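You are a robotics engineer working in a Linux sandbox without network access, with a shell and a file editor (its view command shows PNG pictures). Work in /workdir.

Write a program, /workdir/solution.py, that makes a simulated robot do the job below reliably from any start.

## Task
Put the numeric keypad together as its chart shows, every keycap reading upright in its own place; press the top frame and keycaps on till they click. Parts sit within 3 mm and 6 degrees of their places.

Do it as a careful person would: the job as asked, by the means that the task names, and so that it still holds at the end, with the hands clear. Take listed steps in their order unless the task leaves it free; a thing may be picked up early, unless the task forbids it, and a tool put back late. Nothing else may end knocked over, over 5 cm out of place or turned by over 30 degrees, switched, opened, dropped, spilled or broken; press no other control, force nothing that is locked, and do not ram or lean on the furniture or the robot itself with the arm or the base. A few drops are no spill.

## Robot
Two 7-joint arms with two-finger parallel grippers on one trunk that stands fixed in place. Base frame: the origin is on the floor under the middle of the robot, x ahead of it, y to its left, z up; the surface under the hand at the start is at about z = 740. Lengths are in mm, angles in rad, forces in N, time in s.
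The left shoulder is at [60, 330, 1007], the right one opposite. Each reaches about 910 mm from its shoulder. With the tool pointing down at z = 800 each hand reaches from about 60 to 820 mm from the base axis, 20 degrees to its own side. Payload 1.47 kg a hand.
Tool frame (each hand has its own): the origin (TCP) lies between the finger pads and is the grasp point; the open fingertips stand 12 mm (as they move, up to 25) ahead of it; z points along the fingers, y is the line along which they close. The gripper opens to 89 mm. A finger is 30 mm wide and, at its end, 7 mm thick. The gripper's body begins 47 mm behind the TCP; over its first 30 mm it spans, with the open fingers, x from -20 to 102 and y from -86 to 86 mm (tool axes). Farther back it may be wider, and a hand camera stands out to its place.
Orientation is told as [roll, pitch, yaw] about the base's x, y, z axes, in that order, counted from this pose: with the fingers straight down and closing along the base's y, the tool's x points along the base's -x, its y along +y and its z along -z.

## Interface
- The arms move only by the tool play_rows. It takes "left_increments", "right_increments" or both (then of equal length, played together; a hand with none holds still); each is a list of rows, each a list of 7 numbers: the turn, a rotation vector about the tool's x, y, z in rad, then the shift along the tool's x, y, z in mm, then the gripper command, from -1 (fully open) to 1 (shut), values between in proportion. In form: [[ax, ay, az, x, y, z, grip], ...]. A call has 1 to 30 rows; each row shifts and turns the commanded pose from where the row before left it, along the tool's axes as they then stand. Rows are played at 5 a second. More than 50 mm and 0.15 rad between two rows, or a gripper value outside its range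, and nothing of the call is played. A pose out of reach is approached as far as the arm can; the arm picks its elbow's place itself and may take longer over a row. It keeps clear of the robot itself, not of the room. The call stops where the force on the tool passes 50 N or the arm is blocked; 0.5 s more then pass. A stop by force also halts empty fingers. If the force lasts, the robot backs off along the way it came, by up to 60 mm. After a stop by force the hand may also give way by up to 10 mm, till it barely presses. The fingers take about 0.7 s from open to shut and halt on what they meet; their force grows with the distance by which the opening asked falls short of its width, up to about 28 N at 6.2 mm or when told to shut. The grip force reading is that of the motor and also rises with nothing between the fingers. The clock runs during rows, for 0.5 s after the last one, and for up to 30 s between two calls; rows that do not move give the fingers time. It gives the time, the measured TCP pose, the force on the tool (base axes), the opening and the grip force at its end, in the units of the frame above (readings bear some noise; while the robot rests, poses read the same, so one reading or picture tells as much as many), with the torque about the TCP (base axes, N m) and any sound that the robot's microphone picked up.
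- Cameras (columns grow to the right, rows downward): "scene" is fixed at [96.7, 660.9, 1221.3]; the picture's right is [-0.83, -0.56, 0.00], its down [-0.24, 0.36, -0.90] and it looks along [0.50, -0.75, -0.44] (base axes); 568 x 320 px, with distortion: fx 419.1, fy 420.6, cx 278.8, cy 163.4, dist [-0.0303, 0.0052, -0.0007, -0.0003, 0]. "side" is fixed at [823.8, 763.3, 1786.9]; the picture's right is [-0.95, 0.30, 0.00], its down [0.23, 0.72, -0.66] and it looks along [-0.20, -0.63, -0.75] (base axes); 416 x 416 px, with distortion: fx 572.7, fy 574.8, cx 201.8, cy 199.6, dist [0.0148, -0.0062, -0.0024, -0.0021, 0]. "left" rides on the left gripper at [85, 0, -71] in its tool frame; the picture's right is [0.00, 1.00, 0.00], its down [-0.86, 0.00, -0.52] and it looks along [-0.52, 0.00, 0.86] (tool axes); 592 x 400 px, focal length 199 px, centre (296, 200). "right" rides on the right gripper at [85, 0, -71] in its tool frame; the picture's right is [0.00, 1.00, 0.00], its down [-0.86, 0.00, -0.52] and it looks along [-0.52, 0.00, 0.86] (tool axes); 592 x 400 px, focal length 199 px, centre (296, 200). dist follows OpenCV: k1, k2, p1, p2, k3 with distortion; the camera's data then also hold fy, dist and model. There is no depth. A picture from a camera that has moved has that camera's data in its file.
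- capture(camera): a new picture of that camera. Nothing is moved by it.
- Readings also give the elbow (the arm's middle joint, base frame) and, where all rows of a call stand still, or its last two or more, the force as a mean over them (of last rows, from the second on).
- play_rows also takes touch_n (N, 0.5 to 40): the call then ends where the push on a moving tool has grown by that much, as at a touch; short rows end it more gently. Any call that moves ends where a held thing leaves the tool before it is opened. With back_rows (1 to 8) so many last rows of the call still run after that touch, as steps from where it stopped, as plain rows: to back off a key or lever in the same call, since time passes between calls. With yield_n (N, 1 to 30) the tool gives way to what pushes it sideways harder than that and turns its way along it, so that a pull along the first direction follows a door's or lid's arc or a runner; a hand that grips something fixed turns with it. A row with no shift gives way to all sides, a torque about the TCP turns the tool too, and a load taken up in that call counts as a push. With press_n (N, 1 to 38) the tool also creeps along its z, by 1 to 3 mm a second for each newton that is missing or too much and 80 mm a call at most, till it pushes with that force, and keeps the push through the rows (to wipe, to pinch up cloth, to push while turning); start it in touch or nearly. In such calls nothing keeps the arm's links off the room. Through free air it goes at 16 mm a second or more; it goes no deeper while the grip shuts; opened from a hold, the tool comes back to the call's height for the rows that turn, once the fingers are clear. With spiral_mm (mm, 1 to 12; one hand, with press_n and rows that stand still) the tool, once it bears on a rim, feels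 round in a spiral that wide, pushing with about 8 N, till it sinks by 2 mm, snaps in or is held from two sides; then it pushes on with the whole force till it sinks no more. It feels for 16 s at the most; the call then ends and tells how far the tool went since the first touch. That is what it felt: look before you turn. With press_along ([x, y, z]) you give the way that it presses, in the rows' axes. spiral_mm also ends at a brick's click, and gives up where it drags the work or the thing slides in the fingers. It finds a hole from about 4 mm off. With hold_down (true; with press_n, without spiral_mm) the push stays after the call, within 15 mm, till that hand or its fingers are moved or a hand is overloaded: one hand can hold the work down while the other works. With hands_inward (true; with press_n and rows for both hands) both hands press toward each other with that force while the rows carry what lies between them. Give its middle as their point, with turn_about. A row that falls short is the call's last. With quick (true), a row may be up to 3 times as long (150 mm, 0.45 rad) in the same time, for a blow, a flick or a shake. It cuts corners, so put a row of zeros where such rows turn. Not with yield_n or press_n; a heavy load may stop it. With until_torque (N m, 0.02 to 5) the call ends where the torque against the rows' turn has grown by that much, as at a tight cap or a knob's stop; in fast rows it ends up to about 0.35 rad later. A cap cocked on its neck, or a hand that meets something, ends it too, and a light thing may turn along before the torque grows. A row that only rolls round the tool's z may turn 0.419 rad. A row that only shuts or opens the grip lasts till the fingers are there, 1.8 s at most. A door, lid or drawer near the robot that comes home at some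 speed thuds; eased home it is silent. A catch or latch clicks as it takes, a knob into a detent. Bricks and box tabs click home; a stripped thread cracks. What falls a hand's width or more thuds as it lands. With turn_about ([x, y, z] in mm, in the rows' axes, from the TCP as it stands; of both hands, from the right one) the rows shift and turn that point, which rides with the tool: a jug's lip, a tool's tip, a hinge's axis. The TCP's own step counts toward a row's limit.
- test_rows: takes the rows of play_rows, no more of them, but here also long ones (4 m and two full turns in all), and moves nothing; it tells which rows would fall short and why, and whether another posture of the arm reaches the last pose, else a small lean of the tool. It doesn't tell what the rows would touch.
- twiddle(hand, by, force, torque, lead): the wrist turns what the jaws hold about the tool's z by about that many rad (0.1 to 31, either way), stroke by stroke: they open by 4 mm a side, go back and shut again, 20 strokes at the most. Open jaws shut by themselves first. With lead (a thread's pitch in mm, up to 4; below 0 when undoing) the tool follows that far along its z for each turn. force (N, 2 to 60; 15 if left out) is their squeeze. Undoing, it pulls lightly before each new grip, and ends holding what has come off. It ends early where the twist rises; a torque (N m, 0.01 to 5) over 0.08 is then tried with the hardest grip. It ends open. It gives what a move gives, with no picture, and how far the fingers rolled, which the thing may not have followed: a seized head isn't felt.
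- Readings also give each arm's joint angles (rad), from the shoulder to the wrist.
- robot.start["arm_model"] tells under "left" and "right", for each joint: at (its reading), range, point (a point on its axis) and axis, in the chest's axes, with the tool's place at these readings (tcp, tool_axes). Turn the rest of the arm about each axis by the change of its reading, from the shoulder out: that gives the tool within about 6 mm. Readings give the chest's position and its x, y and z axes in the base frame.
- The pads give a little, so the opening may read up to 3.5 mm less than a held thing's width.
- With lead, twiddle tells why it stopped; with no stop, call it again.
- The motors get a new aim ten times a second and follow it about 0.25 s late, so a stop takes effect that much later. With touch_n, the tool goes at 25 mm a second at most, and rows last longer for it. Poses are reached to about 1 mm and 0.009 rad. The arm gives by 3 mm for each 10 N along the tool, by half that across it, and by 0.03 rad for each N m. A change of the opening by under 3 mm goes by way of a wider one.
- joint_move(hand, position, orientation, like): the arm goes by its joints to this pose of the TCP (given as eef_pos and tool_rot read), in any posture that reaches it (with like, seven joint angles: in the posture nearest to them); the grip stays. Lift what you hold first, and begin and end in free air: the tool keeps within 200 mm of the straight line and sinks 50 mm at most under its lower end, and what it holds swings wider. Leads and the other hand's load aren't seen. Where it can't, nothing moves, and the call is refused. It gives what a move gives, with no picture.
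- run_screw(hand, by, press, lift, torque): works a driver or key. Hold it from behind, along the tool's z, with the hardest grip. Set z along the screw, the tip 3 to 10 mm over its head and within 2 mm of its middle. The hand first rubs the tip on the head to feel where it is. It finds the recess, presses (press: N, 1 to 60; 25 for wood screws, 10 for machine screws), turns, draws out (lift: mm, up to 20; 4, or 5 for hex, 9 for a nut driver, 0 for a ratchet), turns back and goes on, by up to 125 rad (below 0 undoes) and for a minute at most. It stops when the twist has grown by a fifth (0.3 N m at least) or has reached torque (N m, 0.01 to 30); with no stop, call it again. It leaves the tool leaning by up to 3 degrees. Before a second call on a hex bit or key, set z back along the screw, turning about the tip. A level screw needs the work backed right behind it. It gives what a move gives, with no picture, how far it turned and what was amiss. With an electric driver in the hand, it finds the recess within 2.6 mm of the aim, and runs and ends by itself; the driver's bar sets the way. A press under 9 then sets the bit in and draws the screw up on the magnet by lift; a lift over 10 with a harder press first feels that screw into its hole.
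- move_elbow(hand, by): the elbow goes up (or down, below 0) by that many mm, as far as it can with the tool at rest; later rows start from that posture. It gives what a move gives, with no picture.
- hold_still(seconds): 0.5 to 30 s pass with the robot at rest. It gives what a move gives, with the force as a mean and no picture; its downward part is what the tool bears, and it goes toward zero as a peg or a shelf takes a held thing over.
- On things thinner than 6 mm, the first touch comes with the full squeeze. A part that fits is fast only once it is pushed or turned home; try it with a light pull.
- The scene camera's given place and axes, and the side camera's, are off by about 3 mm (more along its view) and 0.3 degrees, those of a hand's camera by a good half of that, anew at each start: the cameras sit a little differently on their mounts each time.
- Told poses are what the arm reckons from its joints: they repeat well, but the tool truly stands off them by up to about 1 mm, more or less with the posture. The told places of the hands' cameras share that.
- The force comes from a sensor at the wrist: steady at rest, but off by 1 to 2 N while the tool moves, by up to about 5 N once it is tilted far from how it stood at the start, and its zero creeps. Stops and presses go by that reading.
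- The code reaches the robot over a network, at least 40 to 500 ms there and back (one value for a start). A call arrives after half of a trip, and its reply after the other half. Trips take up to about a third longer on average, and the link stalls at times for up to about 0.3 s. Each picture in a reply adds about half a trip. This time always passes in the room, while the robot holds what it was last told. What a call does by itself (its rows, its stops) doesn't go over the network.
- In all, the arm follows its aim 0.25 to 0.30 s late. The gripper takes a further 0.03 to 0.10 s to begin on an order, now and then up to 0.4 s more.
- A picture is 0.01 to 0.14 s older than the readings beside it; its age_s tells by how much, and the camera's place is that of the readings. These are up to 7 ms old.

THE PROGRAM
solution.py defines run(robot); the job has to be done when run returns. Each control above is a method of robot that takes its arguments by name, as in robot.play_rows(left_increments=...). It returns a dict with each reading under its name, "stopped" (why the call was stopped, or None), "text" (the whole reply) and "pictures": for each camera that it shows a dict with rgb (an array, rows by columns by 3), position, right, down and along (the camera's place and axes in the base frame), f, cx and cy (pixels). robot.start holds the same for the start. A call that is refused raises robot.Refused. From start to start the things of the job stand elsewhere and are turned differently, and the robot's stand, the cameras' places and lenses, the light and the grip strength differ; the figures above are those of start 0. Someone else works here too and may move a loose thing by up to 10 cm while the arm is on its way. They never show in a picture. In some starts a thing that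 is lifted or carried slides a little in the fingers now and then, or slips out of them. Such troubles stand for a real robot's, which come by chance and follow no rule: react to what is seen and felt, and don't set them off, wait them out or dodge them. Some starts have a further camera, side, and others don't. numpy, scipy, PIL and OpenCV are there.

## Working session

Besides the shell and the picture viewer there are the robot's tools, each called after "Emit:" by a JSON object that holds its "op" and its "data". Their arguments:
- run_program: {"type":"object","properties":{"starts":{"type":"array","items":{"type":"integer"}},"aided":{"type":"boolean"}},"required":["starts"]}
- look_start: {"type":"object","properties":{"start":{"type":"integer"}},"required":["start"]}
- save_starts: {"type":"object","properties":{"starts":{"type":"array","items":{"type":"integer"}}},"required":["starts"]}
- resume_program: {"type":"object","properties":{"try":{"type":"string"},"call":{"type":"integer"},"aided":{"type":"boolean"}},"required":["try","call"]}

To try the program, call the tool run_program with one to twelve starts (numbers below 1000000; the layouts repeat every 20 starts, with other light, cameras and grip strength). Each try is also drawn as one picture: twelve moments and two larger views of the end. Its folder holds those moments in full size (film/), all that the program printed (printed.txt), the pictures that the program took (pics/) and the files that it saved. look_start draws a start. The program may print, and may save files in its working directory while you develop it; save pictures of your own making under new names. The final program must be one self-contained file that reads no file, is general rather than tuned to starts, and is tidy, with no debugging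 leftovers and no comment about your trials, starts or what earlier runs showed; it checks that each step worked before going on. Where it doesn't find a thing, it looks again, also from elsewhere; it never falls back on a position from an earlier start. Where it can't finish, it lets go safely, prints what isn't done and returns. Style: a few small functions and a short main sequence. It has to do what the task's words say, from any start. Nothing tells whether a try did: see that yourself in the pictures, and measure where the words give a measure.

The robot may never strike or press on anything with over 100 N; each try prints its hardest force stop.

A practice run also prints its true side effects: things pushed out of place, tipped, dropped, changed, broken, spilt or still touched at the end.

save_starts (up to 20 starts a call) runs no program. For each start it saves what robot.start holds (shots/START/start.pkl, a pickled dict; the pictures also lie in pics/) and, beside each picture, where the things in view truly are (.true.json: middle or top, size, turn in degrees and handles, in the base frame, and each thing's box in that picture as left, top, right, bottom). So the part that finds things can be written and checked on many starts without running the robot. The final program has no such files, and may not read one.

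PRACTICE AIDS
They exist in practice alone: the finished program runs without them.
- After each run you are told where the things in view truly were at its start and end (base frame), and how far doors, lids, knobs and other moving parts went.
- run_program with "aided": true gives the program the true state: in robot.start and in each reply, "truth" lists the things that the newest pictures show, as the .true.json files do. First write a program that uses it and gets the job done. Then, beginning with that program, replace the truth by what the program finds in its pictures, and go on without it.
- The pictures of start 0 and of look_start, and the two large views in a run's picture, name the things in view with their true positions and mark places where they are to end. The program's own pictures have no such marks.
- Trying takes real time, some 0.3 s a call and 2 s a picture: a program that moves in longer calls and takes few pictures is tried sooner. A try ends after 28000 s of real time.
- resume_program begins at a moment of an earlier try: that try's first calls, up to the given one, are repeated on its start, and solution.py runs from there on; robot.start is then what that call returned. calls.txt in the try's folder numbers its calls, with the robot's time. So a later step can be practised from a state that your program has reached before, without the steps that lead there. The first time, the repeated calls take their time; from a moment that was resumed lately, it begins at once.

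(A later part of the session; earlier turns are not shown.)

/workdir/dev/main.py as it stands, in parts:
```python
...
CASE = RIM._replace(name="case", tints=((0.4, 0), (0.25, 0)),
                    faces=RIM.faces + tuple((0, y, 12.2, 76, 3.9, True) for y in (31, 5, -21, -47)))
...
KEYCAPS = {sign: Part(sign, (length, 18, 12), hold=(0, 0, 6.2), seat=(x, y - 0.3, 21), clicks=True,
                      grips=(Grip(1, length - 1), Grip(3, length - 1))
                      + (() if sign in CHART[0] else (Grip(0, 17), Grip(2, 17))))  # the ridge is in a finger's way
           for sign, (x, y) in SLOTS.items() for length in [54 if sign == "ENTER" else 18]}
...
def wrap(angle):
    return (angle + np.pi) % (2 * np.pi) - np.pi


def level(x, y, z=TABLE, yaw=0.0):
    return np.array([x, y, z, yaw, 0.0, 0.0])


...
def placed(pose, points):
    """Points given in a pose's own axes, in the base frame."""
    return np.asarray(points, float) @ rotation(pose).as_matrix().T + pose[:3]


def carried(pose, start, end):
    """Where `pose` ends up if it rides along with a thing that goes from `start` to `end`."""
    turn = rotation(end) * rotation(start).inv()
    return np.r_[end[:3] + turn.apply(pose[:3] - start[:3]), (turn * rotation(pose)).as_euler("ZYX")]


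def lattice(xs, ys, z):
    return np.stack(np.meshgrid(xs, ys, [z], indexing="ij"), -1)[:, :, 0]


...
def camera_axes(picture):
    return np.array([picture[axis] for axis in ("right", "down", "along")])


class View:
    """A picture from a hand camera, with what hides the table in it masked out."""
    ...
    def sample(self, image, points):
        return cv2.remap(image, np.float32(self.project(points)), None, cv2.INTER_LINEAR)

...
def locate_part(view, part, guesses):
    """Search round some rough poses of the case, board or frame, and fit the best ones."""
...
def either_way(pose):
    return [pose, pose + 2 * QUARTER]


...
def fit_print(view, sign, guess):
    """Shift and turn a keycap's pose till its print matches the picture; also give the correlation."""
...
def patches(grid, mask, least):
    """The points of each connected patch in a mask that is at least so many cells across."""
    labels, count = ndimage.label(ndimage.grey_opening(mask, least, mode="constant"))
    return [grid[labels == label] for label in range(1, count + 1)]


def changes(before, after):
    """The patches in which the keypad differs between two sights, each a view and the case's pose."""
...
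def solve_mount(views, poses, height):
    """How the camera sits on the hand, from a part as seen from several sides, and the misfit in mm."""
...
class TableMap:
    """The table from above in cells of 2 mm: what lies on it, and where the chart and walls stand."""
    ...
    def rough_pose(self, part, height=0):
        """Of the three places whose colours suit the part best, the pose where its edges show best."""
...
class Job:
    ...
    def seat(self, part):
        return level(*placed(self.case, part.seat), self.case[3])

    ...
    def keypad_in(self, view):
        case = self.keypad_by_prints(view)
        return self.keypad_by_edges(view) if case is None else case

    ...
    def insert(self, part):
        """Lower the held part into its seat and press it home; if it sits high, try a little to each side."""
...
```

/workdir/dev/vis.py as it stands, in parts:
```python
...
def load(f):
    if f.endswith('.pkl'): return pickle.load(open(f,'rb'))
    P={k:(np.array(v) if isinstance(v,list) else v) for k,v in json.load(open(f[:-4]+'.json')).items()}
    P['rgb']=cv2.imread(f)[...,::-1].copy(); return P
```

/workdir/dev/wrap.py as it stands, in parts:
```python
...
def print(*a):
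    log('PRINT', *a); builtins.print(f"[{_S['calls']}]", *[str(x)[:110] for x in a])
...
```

```bash
cd /workdir; sed -n 760,990p solution.py; cat dev/wrap.py; cat runs/038_start236/pics/312_right.json; python - <<'E'
import cv2,numpy as np
d='/workdir/runs/038_start236/pics/'
ims=[cv2.resize(cv2.imread(d+f'{n}_right.png')[30:220,160:440],None,fx=3,fy=3,interpolation=cv2.INTER_CUBIC) for n in (273,312,324,374)]
cv2.imwrite('/tmp/c236.png',np.vstack([np.hstack(ims[:2]),np.hstack(ims[2:])]))
E
```

```text
    def find_plate(self, part, guess):
        """Measure the pose of the board or the frame from close by."""
        view = self.look_at(self.right, guess, 45)
        pose, score = locate_part(view, part, either_way(guess))
        if score < 0.8 or abs(pose[2] - TABLE) > 3:
            pose, score = best([(pose, score), locate_part(view, part, propped(guess))])
        if score < 0.55:
            raise Setback(f"the {part.name} is not where it seemed to be")
        return pose

    def plate_in_place(self, part):
        """Whether the board's stems, or the frame's windows, show where they belong."""
        view = self.look_at(self.right, self.case, 50)
        pose, score = fit_edges(view, part._replace(faces=part.faces[1:]), self.seat(part), (5, 5, 5, 0.1, 0.1, 0.1))
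        return score > 0.6 and self.in_place(part, pose)

    def in_place(self, part, pose):
        return (abs(carried(pose, self.seat(part), ORIGIN)) < [3, 3, 2, 0.1, 0.03, 0.03]).all()

    def inspect(self):
        """Check that each fitted keycap reads upright in its place, and remember how the keypad looks."""
        view = self.look_at(self.right, self.case, 50, higher=45)
        self.measure_keypad(view)
        fits = [(part, *fit_print(view, part.name, self.seat(part))) for part in self.fitted_keycaps()]
        gone = [part for part, pose, score in fits if score < 0.72 or not self.in_place(part, pose)]
        self.done = [part for part in self.done if part not in gone]
        if gone:
            raise Setback("a keycap has left its place")
        self.last_sight, self.clearings = (view, self.case, self.fitted_keycaps()), 0
        return view

    # Handling

    def choose_grip(self, arm, part, pose, grips, obstacles=NOTHING, to_seat=False):
        """The easiest of these grips that there is room for, or None."""
        options, neighbours = [], self.raised_points()
        for grip in grips:
            tool, opening = grasp_pose(part, pose, grip), grip.width + 10
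            crowded = crowding(tool, opening, obstacles)
            cost = arm.strain(tool, self.table, opening) + arm.strain(tool + CARRY * UP, self.table, opening) / 4
            cost += 10 * grip.lean + abs(grip.shift) / 3 + 4 * bool(grip.quarters % 1) + opening / 10
            cost += 0.3 * abs(arm.wound(tool)[3] - arm.aim[3]) + (crowded / 4 if crowded < 50 else np.inf)
            if to_seat:
                end = grasp_pose(part, self.seat(part), grip)
                cost += arm.strain(end, self.table, opening) + 0.5 * abs(arm.wound(end)[3] - arm.wound(tool)[3])
                cost += crowding(end, opening, neighbours) / 30
            options.append((grip, -cost))
        grip, merit = best(options)
        return grip if merit > -np.inf else None

    def pick(self, arm, part, pose, grip, slack=2):
        """Take a part and lift it. The fingers may come to rest so many mm higher than planned."""
        if grip is None:
            raise Setback(f"no room to take {part.name}")
        tool = grasp_pose(part, pose, grip)
        arm.jaws(grip.width + 8 + slack)
        self.use(arm).travel(tool + CARRY * UP, self.table)
        if part is BOARD:  # its switches leave little to hold, so the fingertips feel for its face
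            above = arm.lower(tool - 9 * UP, 4) - 6
            arm.go(arm.aim + 3.3 * UP)
        else:
            above = arm.lower(tool, 4)
        if above > slack:
            raise Setback(f"the fingers met something beside {part.name}")
        arm.take(part, pose)
        opening = arm.read("opening")
        arm.go(arm.aim + CARRY * UP, 12)
        return opening

    def put_away(self, arm):
        """Put the held part on a free spot from which the right hand can fit it; give its new pose."""
        pose = arm.part_pose()
        spot = self.table.claim_spot(np.hypot(*arm.part.size[:2]) / 2, pose, {arm.side, "right"})
        twist = np.pi + np.copysign(np.pi / 4, arm.aim[3] - arm.bearing(arm.aim) - np.pi)  # leaves every grip open
        goal = level(*spot, pose[3] - arm.aim[3] + arm.bearing(spot) + twist)
        arm.travel(arm.tool_for(goal) + CARRY * UP, self.table)
        arm.lower(arm.tool_for(goal) - 8 * UP, 3)
        arm.let_go(10)
        arm.go(level(*arm.aim[:4]))
        return goal

    def hover(self, part):
        """Bring the held part over its seat, and measure the keypad and how the part sits in the hand."""
        arm = self.right
        if part.faces:
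            self.measure_keypad(self.look_at(arm, self.case, 90, arm.wound(arm.tool_for(self.seat(part)))[3]))
        arm.travel(arm.tool_for(self.seat(part) + (CARRY - part.seat[2]) * UP), self.table)
        view, pose = arm.look(), arm.part_pose()
        if part.faces:
            slack = (3, 3, 2, 0.05, 0.05, 0.05)
            seen, score = best([fit_edges(view, part, pose, slack, (*wide, 4, 2, 2)) for wide in ((4,), (9, 6))])
            if score < 0.45 or abs(seen[4:]).max() > 0.15:
                raise Setback(f"the {part.name} has slid in the fingers")
        else:
            along = np.r_[np.cos(arm.aim[3]), np.sin(arm.aim[3]), 0, 0, 0, 0]
            seen, score = best([fit_print(view, part.name, pose + shift * along) for shift in (-1.5, 0, 1.5)])
            seen = np.r_[seen[:2], pose[2:]] if score > 0.55 and np.linalg.norm((seen - pose)[:2]) < 3 else pose
        arm.held = carried(seen, arm.aim, ORIGIN)
        if not part.faces:
            view.hide(placed(seen, corners(part.size)))
            self.measure_keypad(view)

    def insert(self, part):
        """Lower the held part into its seat and press it home; if it sits high, try a little to each side."""
        arm, tool = self.right, self.right.tool_for(self.seat(part))
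        arm.travel(np.r_[tool[:2], arm.aim[2], tool[3:]], self.table)
        earlier = len(arm.sounds)
        leeway, forces = (3.2, (11, 18, 28)) if part.clicks else (6.5, (6, 8))
        for shift in (0, 1.3, -1.3, 2.5, -2.5):
            if arm.lower(np.r_[placed(tool, [shift, 0, -8]), tool[3:]], 4) - 8 < leeway and arm.holds():
                for force in forces:
                    arm.press(force)
                    home = "snap" in arm.sounds[earlier:] if part.clicks else arm.aim[2] < tool[2] + 3
                    if home:
                        return
            if not arm.holds():
                break
            arm.go(arm.aim + 6 * UP, 4)
        raise Setback(f"{part.name} did not go home")

    def fit(self, part, pose, grip):
        """Take a part to its seat and leave it there."""
        opening = self.pick(self.right, part, pose, grip)
        self.hover(part)
        if abs(opening - grip.width) > 3 or abs(self.right.read("opening") - opening) > 0.7:
            raise Setback(f"{part.name} sits badly in the fingers")
        self.insert(part)
        self.right.let_go(8 if part.faces else 3.3)

    def push(self, part):
        """Press a part that sits in its place with the shut fingers."""
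        arm, seat = self.right, self.seat(part)
        grip = self.choose_grip(arm, part, seat, [Grip(quarters, 0) for quarters in range(4)])
        if grip is None:
            raise Setback(f"no room to press {part.name}")
        tool = grasp_pose(part._replace(hold=(*part.hold[:2], part.size[2])), seat, grip)
        arm.jaws(0)
        self.use(arm).travel(tool + 16 * UP, self.table)
        if abs(arm.lower(tool - 5 * UP, 4) - 5) > 3.2:
            raise Setback(f"{part.name} does not sit in its place")
        arm.press(22)
        arm.rise()

    # The steps

    def fit_plate(self, part):
        """Put the board or the frame in its place, unless it has fallen there, and see that it lies there."""
        arm, guess = self.right, self.table.rough_pose(part)
        if np.linalg.norm((guess - self.case)[:2]) > 25 or not self.plate_in_place(part):
            pose = self.find_plate(part, guess)
            if self.choose_grip(arm, part, pose, part.grips, to_seat=True) is None:
                self.pick(arm, part, pose, self.choose_grip(arm, part, pose, rough_grips(part)))
                pose = self.find_plate(part, self.put_away(arm))
            self.fit(part, pose, self.choose_grip(arm, part, pose, part.grips, to_seat=True))
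        elif part.clicks:
            self.push(part)
        if not self.plate_in_place(part):
            raise Setback(f"the {part.name} does not lie in its place")
        self.done.append(part)

    def fit_keycap(self, part, pose, grip):
        self.fit(part, pose, grip)
        self.done.append(part)
        self.inspect()

    def press_again(self):
        """Press all keycaps on again if one was heard to come loose."""
        heard = self.right.sounds
        if "pop" in heard:
            for part in self.fitted_keycaps():
                self.push(part)
            self.inspect()
        self.right.sounds = self.right.sounds[len(heard):]

    def turn_over(self, arm, view, spot):
        """Turn a fallen keycap towards upright, or first bring it to where there is room; give its new place."""
        own = [patch for patch in patches(*self.without_keypad(view).things_near(spot, 10), 3)
               if np.linalg.norm((patch - spot)[:, :2], axis=1).min() < 5]
        if not own:
            return None
        pose, width, length = oblong(max(own, key=len))
        if width > 26:  # it touches something, so its own outline does not show
            pose, width, length = level(*spot), 20, 20
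        part = Part("a fallen keycap", (width, length, 18), hold=(0, 0, 6.2))
        grid, things = view.things_near(spot, 10)
        obstacles = grid[things & ~covered(grid, pose, part.size, 2)]
        grip = self.choose_grip(arm, part, pose, [Grip(0, length, -20, 3.5, -0.35)], obstacles)
        self.pick(arm, part, pose, grip or self.choose_grip(arm, part, pose, rough_grips(part), obstacles))
        if grip:  # its broader side, which faces the hand, is to be its foot
            arm.held = carried(np.r_[6, 0, 9, 0, -1.25, 0], ORIGIN, arm.held)
        return self.put_away(arm)

    def arm_for(self, spot):
        right, left = (np.linalg.norm((spot - SHOULDER[side])[:2]) for side in ("right", "left"))
        return self.right if right < max(712, left) else self.left

    def handle_spot(self, spot):
        """Read what lies at a spot and fit it, or else make it easier to fit and give its new place."""
        arm = self.arm_for(spot)
        self.visits.append(spot)
        view = self.look_at(arm, spot, 72)
        sign, pose, score = read_keycap(view, spot)
        part = KEYCAPS[sign]
        if not legible(sign, score) or part in self.done:
            foreign = self.untouched[self.table.distances(spot) < 11].any()
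            return None if foreign else self.turn_over(arm, view, spot)
        self.untouched &= self.table.distances(pose) > 35
        view.hide(placed(pose, corners(part.size)))
        grid, things = view.things_near(pose, 6)
        shunned = grid[things | covered(grid, self.case, CASE.size, 5)]
        grip = self.choose_grip(arm, part, pose, part.grips, shunned, to_seat=True) if arm is self.right else None
        if grip:
            return self.fit_keycap(part, pose, grip)
        self.pick(arm, part, pose, self.choose_grip(arm, part, pose, rough_grips(part), grid[things]))
        return self.put_away(arm)

    def fit_keycaps(self):
        """Work through the small things on the map from right to left; places tried before come later."""
        def rank(spot):
            tries = sum(np.linalg.norm(spot - visit) < 15 for visit in self.visits)
            return spot[1] + 200 * tries + 300 * (self.arm_for(spot) is self.left)
        if self.untouched is None:
            self.untouched = self.table.busy & (self.table.distances(self.case) > 130)
        spots, moved = sorted(self.table.small_things(), key=rank), []
        for _ in range(40):
            queue = spots if spots and len(moved) < len(self.missing()) else moved
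            place = self.handle_spot(queue.pop(0)) if queue else None
            moved += [] if place is None else [place[:3]]

    def take_off(self, view, patch):
        """Lift a stray keycap off the keypad. The fingers stay above the fitted ones unless there is room."""


# ======== debug wrapper (development only)
import pickle, time, builtins
np.set_printoptions(precision=2, suppress=True, linewidth=200)
_log = open('log.txt', 'w')
_S = dict(n=0, truth={}, clock=0, calls=0)
_NAMES = dict(zip([*'0123456789+=', 'ENTER'], [n + ' keycap' for n in 'zero one two three four five six seven eight nine plus equals enter'.split()]))
def log(*a):
    builtins.print(f"[{_S['calls']} {_S['clock']:.0f}s]", *a, file=_log, flush=True)
def print(*a):
    log('PRINT', *a); builtins.print(f"[{_S['calls']}]", *[str(x)[:110] for x in a])
def _p(p): return 'None' if p is None else f"({p[0]:.1f},{p[1]:.1f},{p[2]:.1f}|" + ','.join(f'{np.degrees(wrap(a)):.1f}' for a in p[3:]) + ')'
def _t(name):
    t = _S['truth'].get(_NAMES.get(name, 'keypad case' if 'case' in name else name))
    return f" TRUE {t['centre']} {t['yaw']} tilt {t['tilt']}" if t else ''
def _hook(owner, name, after):
    f = owner[name] if isinstance(owner, dict) else getattr(owner, name)
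    def g(*a, **k):
        r = f(*a, **k); after(r, *a, **k); return r
    owner.__setitem__(name, g) if isinstance(owner, dict) else setattr(owner, name, g)
def _play(r, arm, rows, **k):
    o = arm.reply; _S['clock'] = o['clock']; _S['calls'] += 1
    for t in o.get('truth') or []:
        old = _S['truth'].get(t['name']); _S['truth'][t['name']] = t
        if old and np.linalg.norm(np.subtract(old['centre'], t['centre'])) > 3 and (arm.read('grip_force') < 3 or np.linalg.norm(arm.pose()[:3] - t['centre']) > 100):
            log('MOVED', t['name'], old['centre'], old['yaw'], '->', t['centre'], t['yaw'], t['tilt'], 'hand', _p(arm.pose()))
    extra = {k: v for k, v in o.items() if not k.startswith(('left', 'right', 'chest', 'text', 'truth', 'pictures', 'clock', 'stop')) and v}
    if r and 'as was asked' not in r or extra or k.get('press_n', 0) > 1 or np.linalg.norm(arm.read('ft_force')) > 7: log('  call', arm.side, k, _p(arm.pose()), 'F', arm.read('ft_force'), arm.read('torque')[:2], 'op', arm.read('opening'), arm.read('grip_force'), 'touch' if r and 'as was asked' in r else r, extra or '')
    if arm.read('elbow')[2] < 1040 or not 100 < abs(arm.read('elbow')[1]) < 450: log('  elbow', arm.side, _p(arm.pose()), arm.read('elbow'), arm.read('joint angles'))
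_hook(Arm, 'play', _play)
_te = Arm.tuck_elbow
def _tuck(arm):
    o = arm.reply; _te(arm)
    if arm.reply is not o: _S['calls'] += 1; _S['tucks'] = _S.get('tucks', 0) + 1
Arm.tuck_elbow = _tuck
def _look(v, arm):
    _S['n'] += 1; _S['calls'] += 1; v.n = _S['n']
    P = {k: x for k, x in v.picture.items() if k != 'rgb'}
    pickle.dump(dict(picture=P, mount=arm.mount, opening=arm.read('opening'), tool=arm.aim, truth=dict(_S['truth']), side=arm.side), open(f'v{v.n:03}.pkl', 'wb'))
    cv2.imwrite(f'v{v.n:03}.png', v.picture['rgb'][..., ::-1])
_hook(Arm, 'look', _look)
G = globals()
_fits = []
def _rec(*a): _fits.append(a); pickle.dump(_fits, open('fits.pkl', 'wb'))
_hook(G, 'locate_part', lambda r, v, part, g: sys._getframe(2).f_code.co_name not in ('rough_pose', '<listcomp>', 'keypad_by_edges') and log('locate', v.n, part.name, len(g), _p(g[0]), '->', _p(r[0]), f'{r[1]:.2f}', _t(part.name)))
_hook(G, 'read_keycap', lambda r, v, s, *a: (not a or r[2] > .76) and (_rec('read', v.n, *r), log('read', v.n, s[:3], '->', r[0], _p(r[1]), f'{r[2]:.3f}', _t(r[0]))))
_hook(G, 'solve_mount', lambda r, *a: log('mount', r[0][:3], r[0][3:] * 1000, _p(r[1]), f'{r[2]:.2f}'))
import sys
def _from(n): return sys._getframe(3).f_code.co_name not in n
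_prints = []
_hook(G, 'fit_print', lambda r, v, s, g, *a: _prints.append((s, r[1], np.linalg.norm((r[0] - g)[:2]))))
_hook(Job, 'hover', lambda r, j, part: log('  held', _S['n'], part.name, _p(j.right.held), '' if part.faces else f'{max(p[1] for p in _prints[-3:]):.2f}', 'op', j.right.read('opening'), 'case', _p(j.case)))
_hook(Job, 'inspect', lambda v, j: log('  inplace', v.n, len(j.fitted_keycaps()), ' '.join(f'{s}:{c:.2f}/{d:.1f}' for s, c, d in _prints[len(_prints) - len(j.fitted_keycaps()):] if (c < 0.9 or d > 1.6 if KEYCAPS[s] in j.done else c > 0.65))))
_hook(G, 'fit_edges', lambda r, v, part, g, *a: _from(('locate_part', '<listcomp>')) and (_rec('edges', v.n, part.name, *r, g), (r[1] < .7 or part.name != 'keypad') and log('  edges', v.n, part.name, _p(r[0]), 'off', (r[0] - g)[:3], np.degrees((r[0] - g)[3:]), f'{r[1]:.2f}')))
_hook(Job, 'pick', lambda r, j, arm, part, *a, **k: log('picked', arm.side, part.name, np.array(a[1]), 'tool', _p(arm.aim), 'op', arm.read('opening'), arm.read('grip_force'), _t(part.name)))
_hook(Arm, 'lower', lambda r, arm, *a: not _from(('insert',)) and log('insert', arm.part.name, f'h={r - 8:.1f}', 'op', arm.read('opening'), 'seat', _p(_S['job'].seat(arm.part)), _t(arm.part.name)))
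_hook(Job, 'keypad_in', lambda r, j, v: r is None and log('NOKEYPAD', v.n))
_hook(Job, 'push', lambda r, j, part: log('pushed', part.name, _t(part.name)))
_hook(G, 'oblong', lambda r, p: log('oblong', _S['n'], _p(r[0]), r[1:]))
_hook(Job, 'put_away', lambda r, j, arm: log('set_down', arm.side, _p(r), arm.read('joint angles')))
_uf = Arm.unflip
def _unflip(arm):
    o = arm.reply; q = arm.read('joint angles'); _uf(arm)
    if arm.reply is not o: _S['calls'] += 1; log('UNFLIP', q, arm.read('joint angles'), arm.reply['stopped'])
Arm.unflip = _unflip
def _survey(r, j, *a, **k):
    T = j.table; im = np.uint8(np.clip(np.dstack([T.tall * .3 + ~T.seen * .3, T.tints[..., 1] + T.busy * .15, T.tints[..., 0]]) * 400, 0, 255))
    sp = T.small_things()
    for s in sp: cv2.circle(im, (int((s[1] + 860) / 2), int((s[0] - 200) / 2)), 12, (255, 255, 255))
    cv2.imwrite(f'map{j.surveys}.png', im[::-1, ::-1]); log('survey', j.surveys, len(sp))
_hook(Job, 'survey', _survey)
_hook(Job, '__init__', lambda r, j, *a: _S.update(job=j))
_run = run
def run(robot):
    t0 = time.time(); c0 = time.process_time()
    try: _run(robot)
    except Exception:
        import traceback; log(traceback.format_exc()); raise
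    log('real', time.time() - t0, 'cpu', time.process_time() - c0, 'pics', _S['n'], 'tucks', _S.get('tucks'), 'camoff', np.median(_S['job'].right.camera_offsets, 0))
{"position": [619.8, -258.4, 929.5], "right": [-0.948, 0.3183, 0.0023], "down": [0.2735, 0.8108, 0.5176], "along": [0.1629, 0.4912, -0.8557], "f": 198.8, "cx": 296.0, "cy": 200.0, "age_s": 0.118}
```

View /tmp/c236.png

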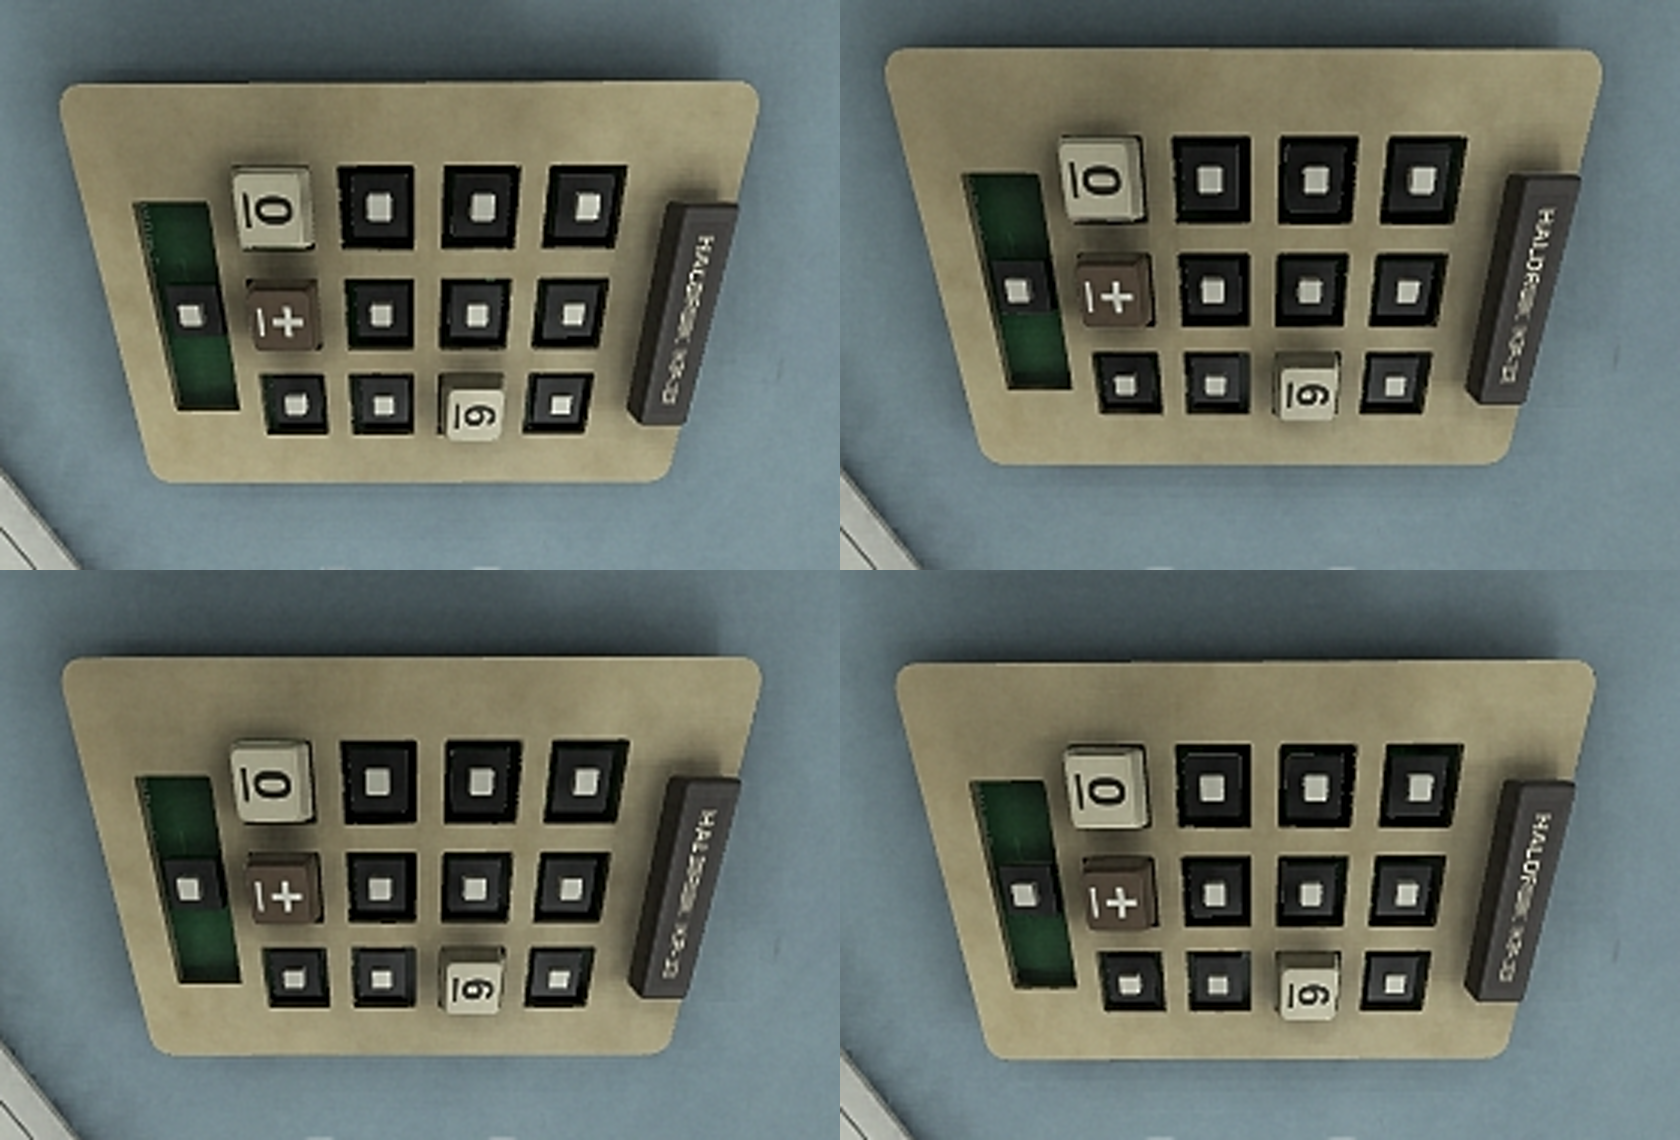

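```bash
cd /workdir; ls dev | head -80; ls runs | wc -l; ls runs | tr '\n' ' ' | cut -c1-3500; grep -l "stray" runs/*/log.txt runs/*/printed.txt 2>/dev/null
```

```text
base.py
core.py
dbg.py
drops.py
dv.py
e1.py
e10.py
e11.py
e12.py
e2.py
e3.py
ed.py
forget.py
lg.sh
main.py
main_v1.py
main_v2.py
main_v3.py
main_v4.py
main_v5.py
main_v6.py
main_v7.py
main_v8.py
mont.py
plates.py
st.py
t1.py
t10.py
t11.py
t12.py
t13.py
t14.py
t2.py
t3.py
t4.py
t5.py
t6.py
t7.py
t8.py
t9.py
vis.py
wrap.py
116
002_start0 003_start14 004_start0 005_start0 006_start0 007_start0 008_start17 008_start18 008_start4 008_start9 009_start0 010_start4 011_start0 011_start17 011_start4 012_start17 013_start0 014_start0 014_start17 014_start4 014_start6 015_start0 015_start4 015_start6 016_start11 016_start14 016_start16 016_start17 016_start19 016_start3 016_start6 016_start9 017_start1 017_start2 017_start5 017_start7 018_start2 019_start10 019_start12 019_start13 019_start15 019_start18 019_start8 020_start15 021_start15 022_start13 022_start15 022_start18 022_start2 022_start5 022_start7 023_start7 024_start100 024_start103 024_start104 024_start106 024_start109 024_start111 024_start114 024_start117 025_start200 025_start201 025_start202 025_start203 025_start204 025_start205 025_start206 025_start207 025_start208 025_start209 026_start210 026_start211 026_start212 026_start213 026_start214 026_start215 026_start216 026_start217 026_start218 026_start219 027_start203 027_start209 027_start214 028_start203 029_start203 030_start201 030_start203 031_start201 031_start203 032_start220 032_start221 032_start222 032_start223 032_start224 032_start225 032_start226 032_start227 032_start228 032_start229 033_start223 034_start223 035_start223 036_start223 037_start221 037_start222 037_start223 038_start230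 038_start231 038_start232 038_start233 038_start234 038_start235 038_start236 038_start237 038_start238 038_start239 
runs/015_start4/log.txt
runs/017_start1/log.txt
runs/017_start2/log.txt
runs/017_start5/log.txt
runs/017_start7/log.txt
runs/019_start10/log.txt
runs/019_start12/log.txt
runs/019_start13/log.txt
runs/019_start15/log.txt
runs/019_start18/log.txt
runs/019_start8/log.txt
runs/022_start13/log.txt
runs/022_start15/log.txt
runs/022_start18/log.txt
runs/022_start2/log.txt
runs/022_start5/log.txt
runs/022_start7/log.txt
runs/024_start100/log.txt
runs/024_start103/log.txt
runs/024_start104/log.txt
runs/024_start106/log.txt
runs/024_start109/log.txt
runs/024_start111/log.txt
runs/024_start114/log.txt
runs/024_start117/log.txt
runs/025_start207/log.txt
runs/026_start216/log.txt
runs/015_start4/printed.txt
runs/038_start236/printed.txt
```

```bash
cd /workdir/dev; cat > /tmp/rep236.py <<'E'
import sys,json,cv2,numpy as np
sys.path.insert(0,'/workdir/dev')
import main as M
d='/workdir/runs/038_start236/pics/'
def view(n,mount=np.zeros(6)):
    P=json.load(open(d+f'{n:03}_right.json')); P={k:(np.array(v) if isinstance(v,list) else v) for k,v in P.items()}
    P['rgb']=cv2.imread(d+f'{n:03}_right.png')[...,::-1].copy()
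    ax=M.camera_axes(P); C=np.array([[0,1,0],[-0.8557,0,-0.5175],[-0.5175,0,0.8557]])
    R=ax.T@C
    tcp=P['position']-R@np.array([85,0,-71.])
    tool=np.r_[tcp,M.Rotation.from_matrix(R@M.DOWN).as_euler('ZYX')]
    return M.View(P,mount,tool,27)
vs=[view(n) for n in (30,35,40)]
best=None
tm=M.TableMap([view(n) for n in (15,19,23)])
g=tm.rough_pose(M.CASE)
poses,sc=zip(*(M.locate_part(v,M.CASE,M.either_way(g)) for v in vs))
mount,case,mis=M.solve_mount(vs,poses,0); print(mount,case,mis,sc)
class J(M.Job):
    def __init__(s): pass
j=J(); j.case=case; j.done=[M.BOARD,M.FRAME]
for n,add in ((112,''),(157,'+'),(246,'6'),(273,'0')):
    j.done+=[M.KEYCAPS[s] for s in add]; v=view(n,mount); j.case=j.keypad_in(v); print(n,j.case)
before=(v,j.case); out=[]
import pickle; pairs=[]
for n in (312,324,336,349,361,374):
    v=view(n,mount); j.case=j.keypad_in(v)
    ch=M.changes(before,(v,j.case)); pairs.append((f'236/{n}',before,(v,j.case)))
    print(n,np.round(j.case,2),[(len(p),np.round(M.carried(M.level(*p.mean(0)),j.case,M.ORIGIN)[:2])) for p in ch])
pickle.dump(pairs,open('/tmp/pairs236.pkl','wb'))
E
python /tmp/rep236.py
```

```text
[-4.79433601e-01 -7.83690324e-01 -2.39850161e+00  1.71051706e-03
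  9.40102746e-04  4.73873636e-04] [ 631.62898249 -228.52261436  740.            1.23493062    0.
    0.        ] 0.0874502922631132 (np.float64(0.9859154929577465), np.float64(0.9652777777777778), np.float64(0.9527027027027027))
112 [ 631.42885557 -228.74519675  740.            1.2368166     0.
    0.        ]
157 [ 631.37289777 -228.48834912  740.            1.23812967    0.
    0.        ]
246 [ 631.7012595  -228.8224208   740.            1.23825489    0.
    0.        ]
273 [ 631.44237076 -228.96821277  740.            1.23948693    0.
    0.        ]
312 [ 630.91 -229.33  740.      1.25    0.      0.  ] [(88, array([-25., -12.])), (189, array([-23.,  41.])), (208, array([-1., 18.])), (222, array([-0., 42.])), (104, array([ 1., -7.])), (108, array([ 24., -32.]))]
324 [ 630.93 -229.39  740.      1.25    0.      0.  ] [(148, array([-25.,  42.])), (72, array([ -0., -10.]))]
336 [ 630.88 -229.15  740.      1.25    0.      0.  ] [(150, array([-24.,  -9.])), (143, array([-24.,  41.])), (115, array([-0., -9.]))]
349 [ 631.27 -228.84  740.      1.25    0.      0.  ] [(123, array([-23.,  43.]))]
361 [ 631.2  -228.86  740.      1.25    0.      0.  ] [(187, array([-29.,  -8.])), (96, array([-30.,  14.])), (183, array([-24.,  42.])), (100, array([-4., 17.])), (161, array([-1., -9.]))]
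374 [ 631.7  -229.12  740.      1.25    0.      0.  ] [(205, array([-27., -37.])), (80, array([-30., -13.])), (176, array([-26.,  44.])), (171, array([-5., 17.])), (96, array([-3., 42.])), (80, array([-0., -7.])), (72, array([26., 42.]))]
```

```bash
cd /workdir/dev; cat > /tmp/pairs.py <<'E'
import sys,re,glob,pickle,cv2,numpy as np,os
sys.path.insert(0,'/workdir/dev')
import main as M
from multiprocessing import Pool
class J(M.Job):
    def __init__(s): pass
def load(d,n):
    m=pickle.load(open(f'{d}/v{n:03}.pkl','rb')); return m
def view(d,n):
    m=load(d,n); P={k:(np.array(v) if isinstance(v,list) else v) for k,v in m['picture'].items()}; P['rgb']=cv2.imread(f'{d}/v{n:03}.png')[...,::-1].copy()
    return M.View(P,m['mount'],m['tool'],m['opening'])
def shades(v,case):
    grid=M.lattice(np.arange(-62,63),np.arange(-92,93),31)
    return (np.log(v.sample(cv2.GaussianBlur(v.rgb,(0,0),1.0),M.placed(case,grid))+20), v.sample(v.clear,M.placed(case,grid))>0.99)
def one(d):
    out=[]
    try:
        ins=[];case=None
        for l in open(d+'/log.txt'):
            m=re.search(r"(?:case|mount.*\]) \(([-\d.]+),([-\d.]+),740.0\|([-\d.]+)",l)
            if m and ('held' in l or 'mount' in l): case=M.level(float(m[1]),float(m[2]),740,np.radians(float(m[3])))
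            m=re.search(r"inplace (\d+)",l)
            if m: ins.append((int(m[1]),case))
        N=len(glob.glob(d+'/v*.pkl'))
        for (n,case),(nx,_) in zip(ins,ins[1:]+[(N+1,0)]):
            t=load(d,n)['tool']; b=None
            for k in range(n+1,nx):
                u=load(d,k)
                if u['side']=='right' and np.linalg.norm((u['tool']-t)[:3])<12 and abs(M.wrap(u['tool'][3]-t[3]))<0.1:
                    if b is None:
                        b=view(d,n); j=J(); j.case=case; j.done=[M.BOARD,M.FRAME]
                        j.done+=[p for p in M.KEYCAPS.values() if M.fit_print(b,p.name,j.seat(p))[1]>0.75]
                        cb=j.keypad_in(b)
                        if cb is None: break
                        j.case=cb
                    a=view(d,k); ca=j.keypad_in(a)
                    if ca is not None: out.append((f'{os.path.basename(d)}/{n}-{k}',shades(b,cb),shades(a,ca)))
    except Exception as e: print(d,repr(e))
    return out
ds=[os.path.dirname(f) for f in sorted(glob.glob('/workdir/runs/0[123]*/v001.pkl')) if int(os.path.basename(os.path.dirname(f))[:3])>=15]
with Pool(4) as p: res=sum(p.map(one,ds),[])
res+=[(n,shades(*b),shades(*a)) for n,b,a in pickle.load(open('/tmp/pairs236.pkl','rb'))]
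print(len(ds),len(res)); pickle.dump(res,open('/tmp/allpairs.pkl','wb'))
E
OMP_NUM_THREADS=1 python /tmp/pairs.py
cat > /tmp/cmp.py <<'E'
import sys,pickle,cv2,numpy as np
sys.path.insert(0,'/workdir/dev')
import main as M
from scipy import ndimage
res=pickle.load(open('/tmp/allpairs.pkl','rb'))
grid=M.lattice(np.arange(-62,63),np.arange(-92,93),31)
def fin(changed,op=2):
    f=M.patches(grid,ndimage.grey_closing(ndimage.grey_opening(changed,op),5),8)
    return [p for p in f if (2*abs(p.mean(0)[:2])<M.CASE.size[:2]).all() and len(p)<2500]
def old(b,a):
    c=a[0]-b[0]; return fin((abs(c-np.median(c,(0,1))).max(2)>0.17)&a[1]&b[1])
def unexplained(b,a,w):
    A=a[0]-np.median(a[0]-b[0],(0,1)); B=b[0]
    k=(w,w,1)
    e=np.maximum.reduce([A-ndimage.maximum_filter(B,k),ndimage.minimum_filter(B,k)-A,B-ndimage.maximum_filter(A,k),ndimage.minimum_filter(A,k)-B]).max(2)
    return (e>0.17)&a[1]&b[1]
rows=[]
for n,b,a in res:
    u3,u5=unexplained(b,a,3),unexplained(b,a,5)
    for p in old(b,a):
        i=(np.int32(p[:,0]+62),np.int32(p[:,1]+92))
        rows.append((u5[i].sum(),u3[i].sum(),len(p),n,p.mean(0)[:2],b,a,p))
rows.sort(key=lambda r:r[0])
for r in rows: print(r[:4],np.round(r[4]))
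ims=[]
for r in rows[:66]:
    x,y=np.int32(r[4]+[62,92])
    t=[np.pad(np.uint8(np.clip(np.exp(s[0])-20,0,255)),((25,25),(25,25),(0,0)))[x:x+50,y:y+50,::-1] for s in r[5:7]]
    im=cv2.resize(np.hstack(t),None,fx=2.8,fy=2.8); im=np.pad(im,((16,0),(0,10),(0,0)))
    cv2.putText(im,f'{r[0]} {r[1]} {r[2]} {r[3]}'.replace('start',''),(0,12),0,0.42,(0,255,255),1); ims.append(im)
while len(ims)%6: ims.append(ims[0]*0)
cv2.imwrite('/tmp/cmp.png',np.vstack([np.hstack(ims[i:i+6]) for i in range(0,len(ims),6)]))
E
python /tmp/cmp.py | sed 's/np.int64//g' | head -150
```

```text
65 273
((0), (0), 64, '024_start104/45-55') [-26.  16.]
((0), (0), 72, '024_start106/58-62') [24. -8.]
((0), (4), 99, '024_start106/58-62') [26. 42.]
((0), (2), 64, '024_start106/58-63') [ 24. -32.]
((0), (0), 106, '024_start106/58-64') [ 27. -32.]
((0), (1), 134, '024_start106/58-65') [26. 43.]
((0), (0), 112, '024_start106/58-66') [20. 18.]
((0), (3), 90, '024_start111/88-91') [-22. -45.]
((0), (0), 64, '024_start114/70-72') [-24.  36.]
((0), (1), 88, '024_start114/70-72') [ 2. 12.]
((0), (0), 72, '024_start114/70-72') [ 0. 47.]
((0), (0), 104, '236/312') [ 1. -8.]
((0), (31), 161, '236/361') [-1. -9.]
((0), (0), 80, '236/374') [-0. -8.]
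((1), (4), 81, '024_start106/58-66') [25. 40.]
((1), (15), 108, '236/312') [ 24. -32.]
((2), (13), 153, '024_start106/58-62') [23. 17.]
((2), (3), 127, '024_start106/58-63') [ 0. 46.]
((2), (5), 108, '024_start106/58-65') [27. 17.]
((2), (3), 164, '024_start106/58-66') [21. -9.]
((2), (5), 72, '236/324') [ -0. -10.]
((3), (7), 196, '024_start106/58-63') [23. 18.]
((3), (8), 80, '024_start114/133-136') [-18. -24.]
((3), (7), 115, '236/336') [-0. -9.]
((5), (8), 143, '236/336') [-24.  41.]
((5), (22), 100, '236/361') [-4. 16.]
((5), (6), 205, '236/374') [-27. -37.]
((6), (8), 80, '024_start106/58-63') [-26.  46.]
((6), (7), 175, '024_start106/58-63') [26. 45.]
((7), (10), 88, '236/312') [-24. -12.]
((7), (11), 150, '236/336') [-24.  -9.]
((7), (8), 96, '236/374') [-4. 42.]
((8), (10), 123, '236/349') [-23.  43.]
((8), (8), 72, '236/374') [26. 42.]
((9), (25), 179, '024_start106/58-63') [20. -9.]
((10), (15), 189, '236/312') [-23.  41.]
((10), (15), 148, '236/324') [-25.  42.]
((12), (13), 110, '022_start18/75-77') [ 2. -5.]
((12), (16), 80, '236/374') [-30. -13.]
((13), (28), 171, '236/374') [-5. 17.]
((14), (16), 120, '024_start104/108-111') [0. 4.]
((14), (33), 208, '236/312') [-1. 18.]
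((15), (18), 96, '236/361') [-30.  14.]
((18), (28), 222, '236/312') [-0. 42.]
((18), (26), 183, '236/361') [-24.  42.]
((23), (25), 176, '236/374') [-26.  44.]
((34), (39), 140, '024_start111/88-91') [24.  4.]
((35), (41), 187, '236/361') [-29.  -8.]
((48), (90), 224, '024_start114/133-143') [-11.  -6.]
((51), (94), 203, '024_start114/133-141') [-11.  -6.]
((52), (86), 203, '024_start114/133-142') [-11.  -7.]
((53), (88), 227, '024_start114/133-140') [-12.  -7.]
((55), (89), 206, '024_start114/133-144') [-11.  -6.]
((65), (109), 238, '024_start114/133-139') [-11.  -7.]
((66), (124), 280, '024_start114/133-138') [-11.  -7.]
((90), (147), 252, '024_start114/133-135') [-12.  -5.]
((90), (146), 246, '024_start114/133-137') [-12.  -7.]
((94), (160), 277, '024_start114/133-136') [-12.  -6.]
((109), (109), 113, '022_start5/72-78') [ 36. -67.]
((130), (158), 176, '024_start104/45-57') [33. 63.]
((131), (154), 176, '024_start104/45-56') [33. 62.]
((144), (172), 202, '024_start104/45-55') [34. 61.]
((165), (227), 485, '022_start5/29-31') [-18.  -0.]
((179), (213), 391, '024_start109/21-27') [ 37. -27.]
((192), (268), 426, '024_start111/92-99') [ 37. -13.]
((197), (284), 543, '024_start111/121-126') [ 3. 26.]
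((198), (278), 453, '024_start117/47-49') [ 15. -38.]
((201), (244), 322, '024_start100/66-68') [10. 44.]
((202), (289), 515, '024_start117/47-50') [ 15. -39.]
((205), (301), 467, '022_start2/110-112') [ 16. -60.]
((209), (300), 446, '024_start111/41-43') [15. -6.]
((216), (259), 396, '024_start103/27-33') [-41.  16.]
((222), (323), 565, '022_start18/54-56') [-19.  12.]
((223), (303), 523, '024_start103/102-104') [-20.  30.]
((225), (294), 455, '024_start117/36-39') [44. 15.]
((226), (299), 507, '022_start5/94-102') [  6. -21.]
((232), (264), 341, '024_start114/32-38') [ 11. -76.]
((233), (346), 541, '022_start15/16-22') [ 1. -2.]
((234), (275), 444, '024_start111/78-80') [-37.  -0.]
((240), (305), 459, '024_start109/38-40') [-34. -11.]
((255), (363), 598, '022_start13/95-97') [31. 11.]
((256), (322), 442, '024_start114/50-56') [-27. -22.]
((270), (362), 497, '024_start111/59-61') [ 9. 34.]
((271), (364), 506, '022_start18/136-138') [25. 36.]
((277), (354), 500, '024_start114/96-98') [-25. -41.]
((280), (348), 585, '024_start100/42-49') [ 1. -8.]
((281), (385), 581, '022_start13/75-77') [-11. -62.]
((282), (312), 398, '022_start7/35-42') [ 17. -55.]
((283), (303), 357, '022_start15/78-81') [-25.  -8.]
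((284), (343), 504, '024_start109/41-48') [-10.  37.]
((284), (345), 586, '024_start109/62-66') [ 24. -36.]
((287), (320), 381, '024_start104/45-52') [37. 62.]
((290), (315), 394, '024_start106/28-34') [-34. -48.]
((290), (336), 525, '024_start117/89-91') [-9. 51.]
((291), (360), 556, '022_start2/82-84') [37. 57.]
((292), (333), 455, '024_start111/44-51') [ 37. -16.]
((293), (341), 418, '022_start2/34-40') [-1. 53.]
((295), (386), 561, '024_start111/137-144') [-22.  -7.]
((299), (319), 381, '022_start5/55-57') [-39.  42.]
((302), (395), 691, '026_start216/43-45') [-21.   3.]
((303), (354), 488, '022_start18/57-64') [36. 47.]
((303), (368), 511, '024_start111/88-90') [ -1. -25.]
((304), (356), 555, '022_start2/72-74') [ 51. -20.]
((305), (327), 415, '024_start117/22-28') [26. -8.]
((308), (356), 471, '024_start100/92-95') [-17. -37.]
((309), (363), 582, '024_start100/92-96') [-19. -38.]
((311), (334), 414, '024_start104/45-54') [36. 60.]
((314), (328), 386, '022_start5/32-43') [ 18. -57.]
((318), (336), 375, '022_start5/32-44') [ 18. -57.]
((320), (387), 667, '024_start104/86-88') [ 5. 27.]
((321), (331), 446, '024_start106/58-65') [-16. -59.]
((322), (379), 501, '022_start15/90-92') [  2. -31.]
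((323), (372), 444, '024_start100/113-120') [27. 43.]
((323), (408), 585, '024_start111/27-33') [ 23. -15.]
((325), (349), 420, '024_start104/45-53') [36. 60.]
((326), (337), 351, '022_start5/32-39') [ 18. -57.]
((326), (422), 666, '022_start7/32-34') [34. 23.]
((327), (338), 351, '022_start5/32-41') [ 18. -57.]
((327), (365), 462, '024_start109/100-102') [46. 36.]
((328), (340), 363, '022_start5/32-42') [ 18. -57.]
((330), (342), 360, '022_start5/32-40') [ 18. -57.]
((330), (352), 384, '024_start106/58-61') [-19. -57.]
((330), (346), 453, '024_start106/58-63') [-15. -58.]
((330), (342), 474, '024_start106/58-64') [-15. -59.]
((331), (420), 561, '024_start100/92-94') [-18. -35.]
((331), (412), 570, '024_start103/56-64') [ 4. 48.]
((334), (387), 498, '022_start2/30-33') [  3. -30.]
((338), (382), 523, '024_start103/56-63') [ 2. 50.]
((340), (371), 463, '022_start15/49-51') [-16. -57.]
((340), (356), 547, '024_start106/58-66') [-14. -57.]
((346), (427), 643, '024_start109/124-135') [-23. -16.]
((347), (412), 553, '024_start104/69-75') [ -2. -34.]
((347), (364), 545, '024_start106/58-62') [-13. -57.]
((353), (410), 525, '024_start104/150-157') [-6. 36.]
((358), (441), 653, '024_start114/99-106') [-28.  17.]
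((359), (384), 457, '024_start106/131-133') [-43.  -4.]
((368), (435), 594, '025_start202/21-28') [-20.  43.]
((369), (398), 473, '024_start103/56-65') [ 3. 58.]
((372), (448), 623, '024_start117/92-100') [-20. -33.]
((378), (455), 683, '024_start114/80-87') [ 0. 36.]
((379), (431), 607, '024_start106/75-81') [ 33. -73.]
((381), (445), 944, '024_start111/88-91') [ -9. -29.]
((386), (430), 523, '024_start111/108-110') [-38. -63.]
((388), (434), 553, '022_start5/91-93') [-18. -13.]
((389), (435), 507, '024_start117/108-110') [ -7. -46.]
((391), (444), 521, '024_start103/112-117') [16. 59.]
((392), (430), 540, '022_start18/85-87') [-44.  24.]
((392), (446), 579, '024_start106/142-144') [ 47. -18.]
((399), (461), 577, '024_start104/89-96') [-15. -68.]
((404), (479), 649, '024_start104/143-149') [-11.  37.]
```

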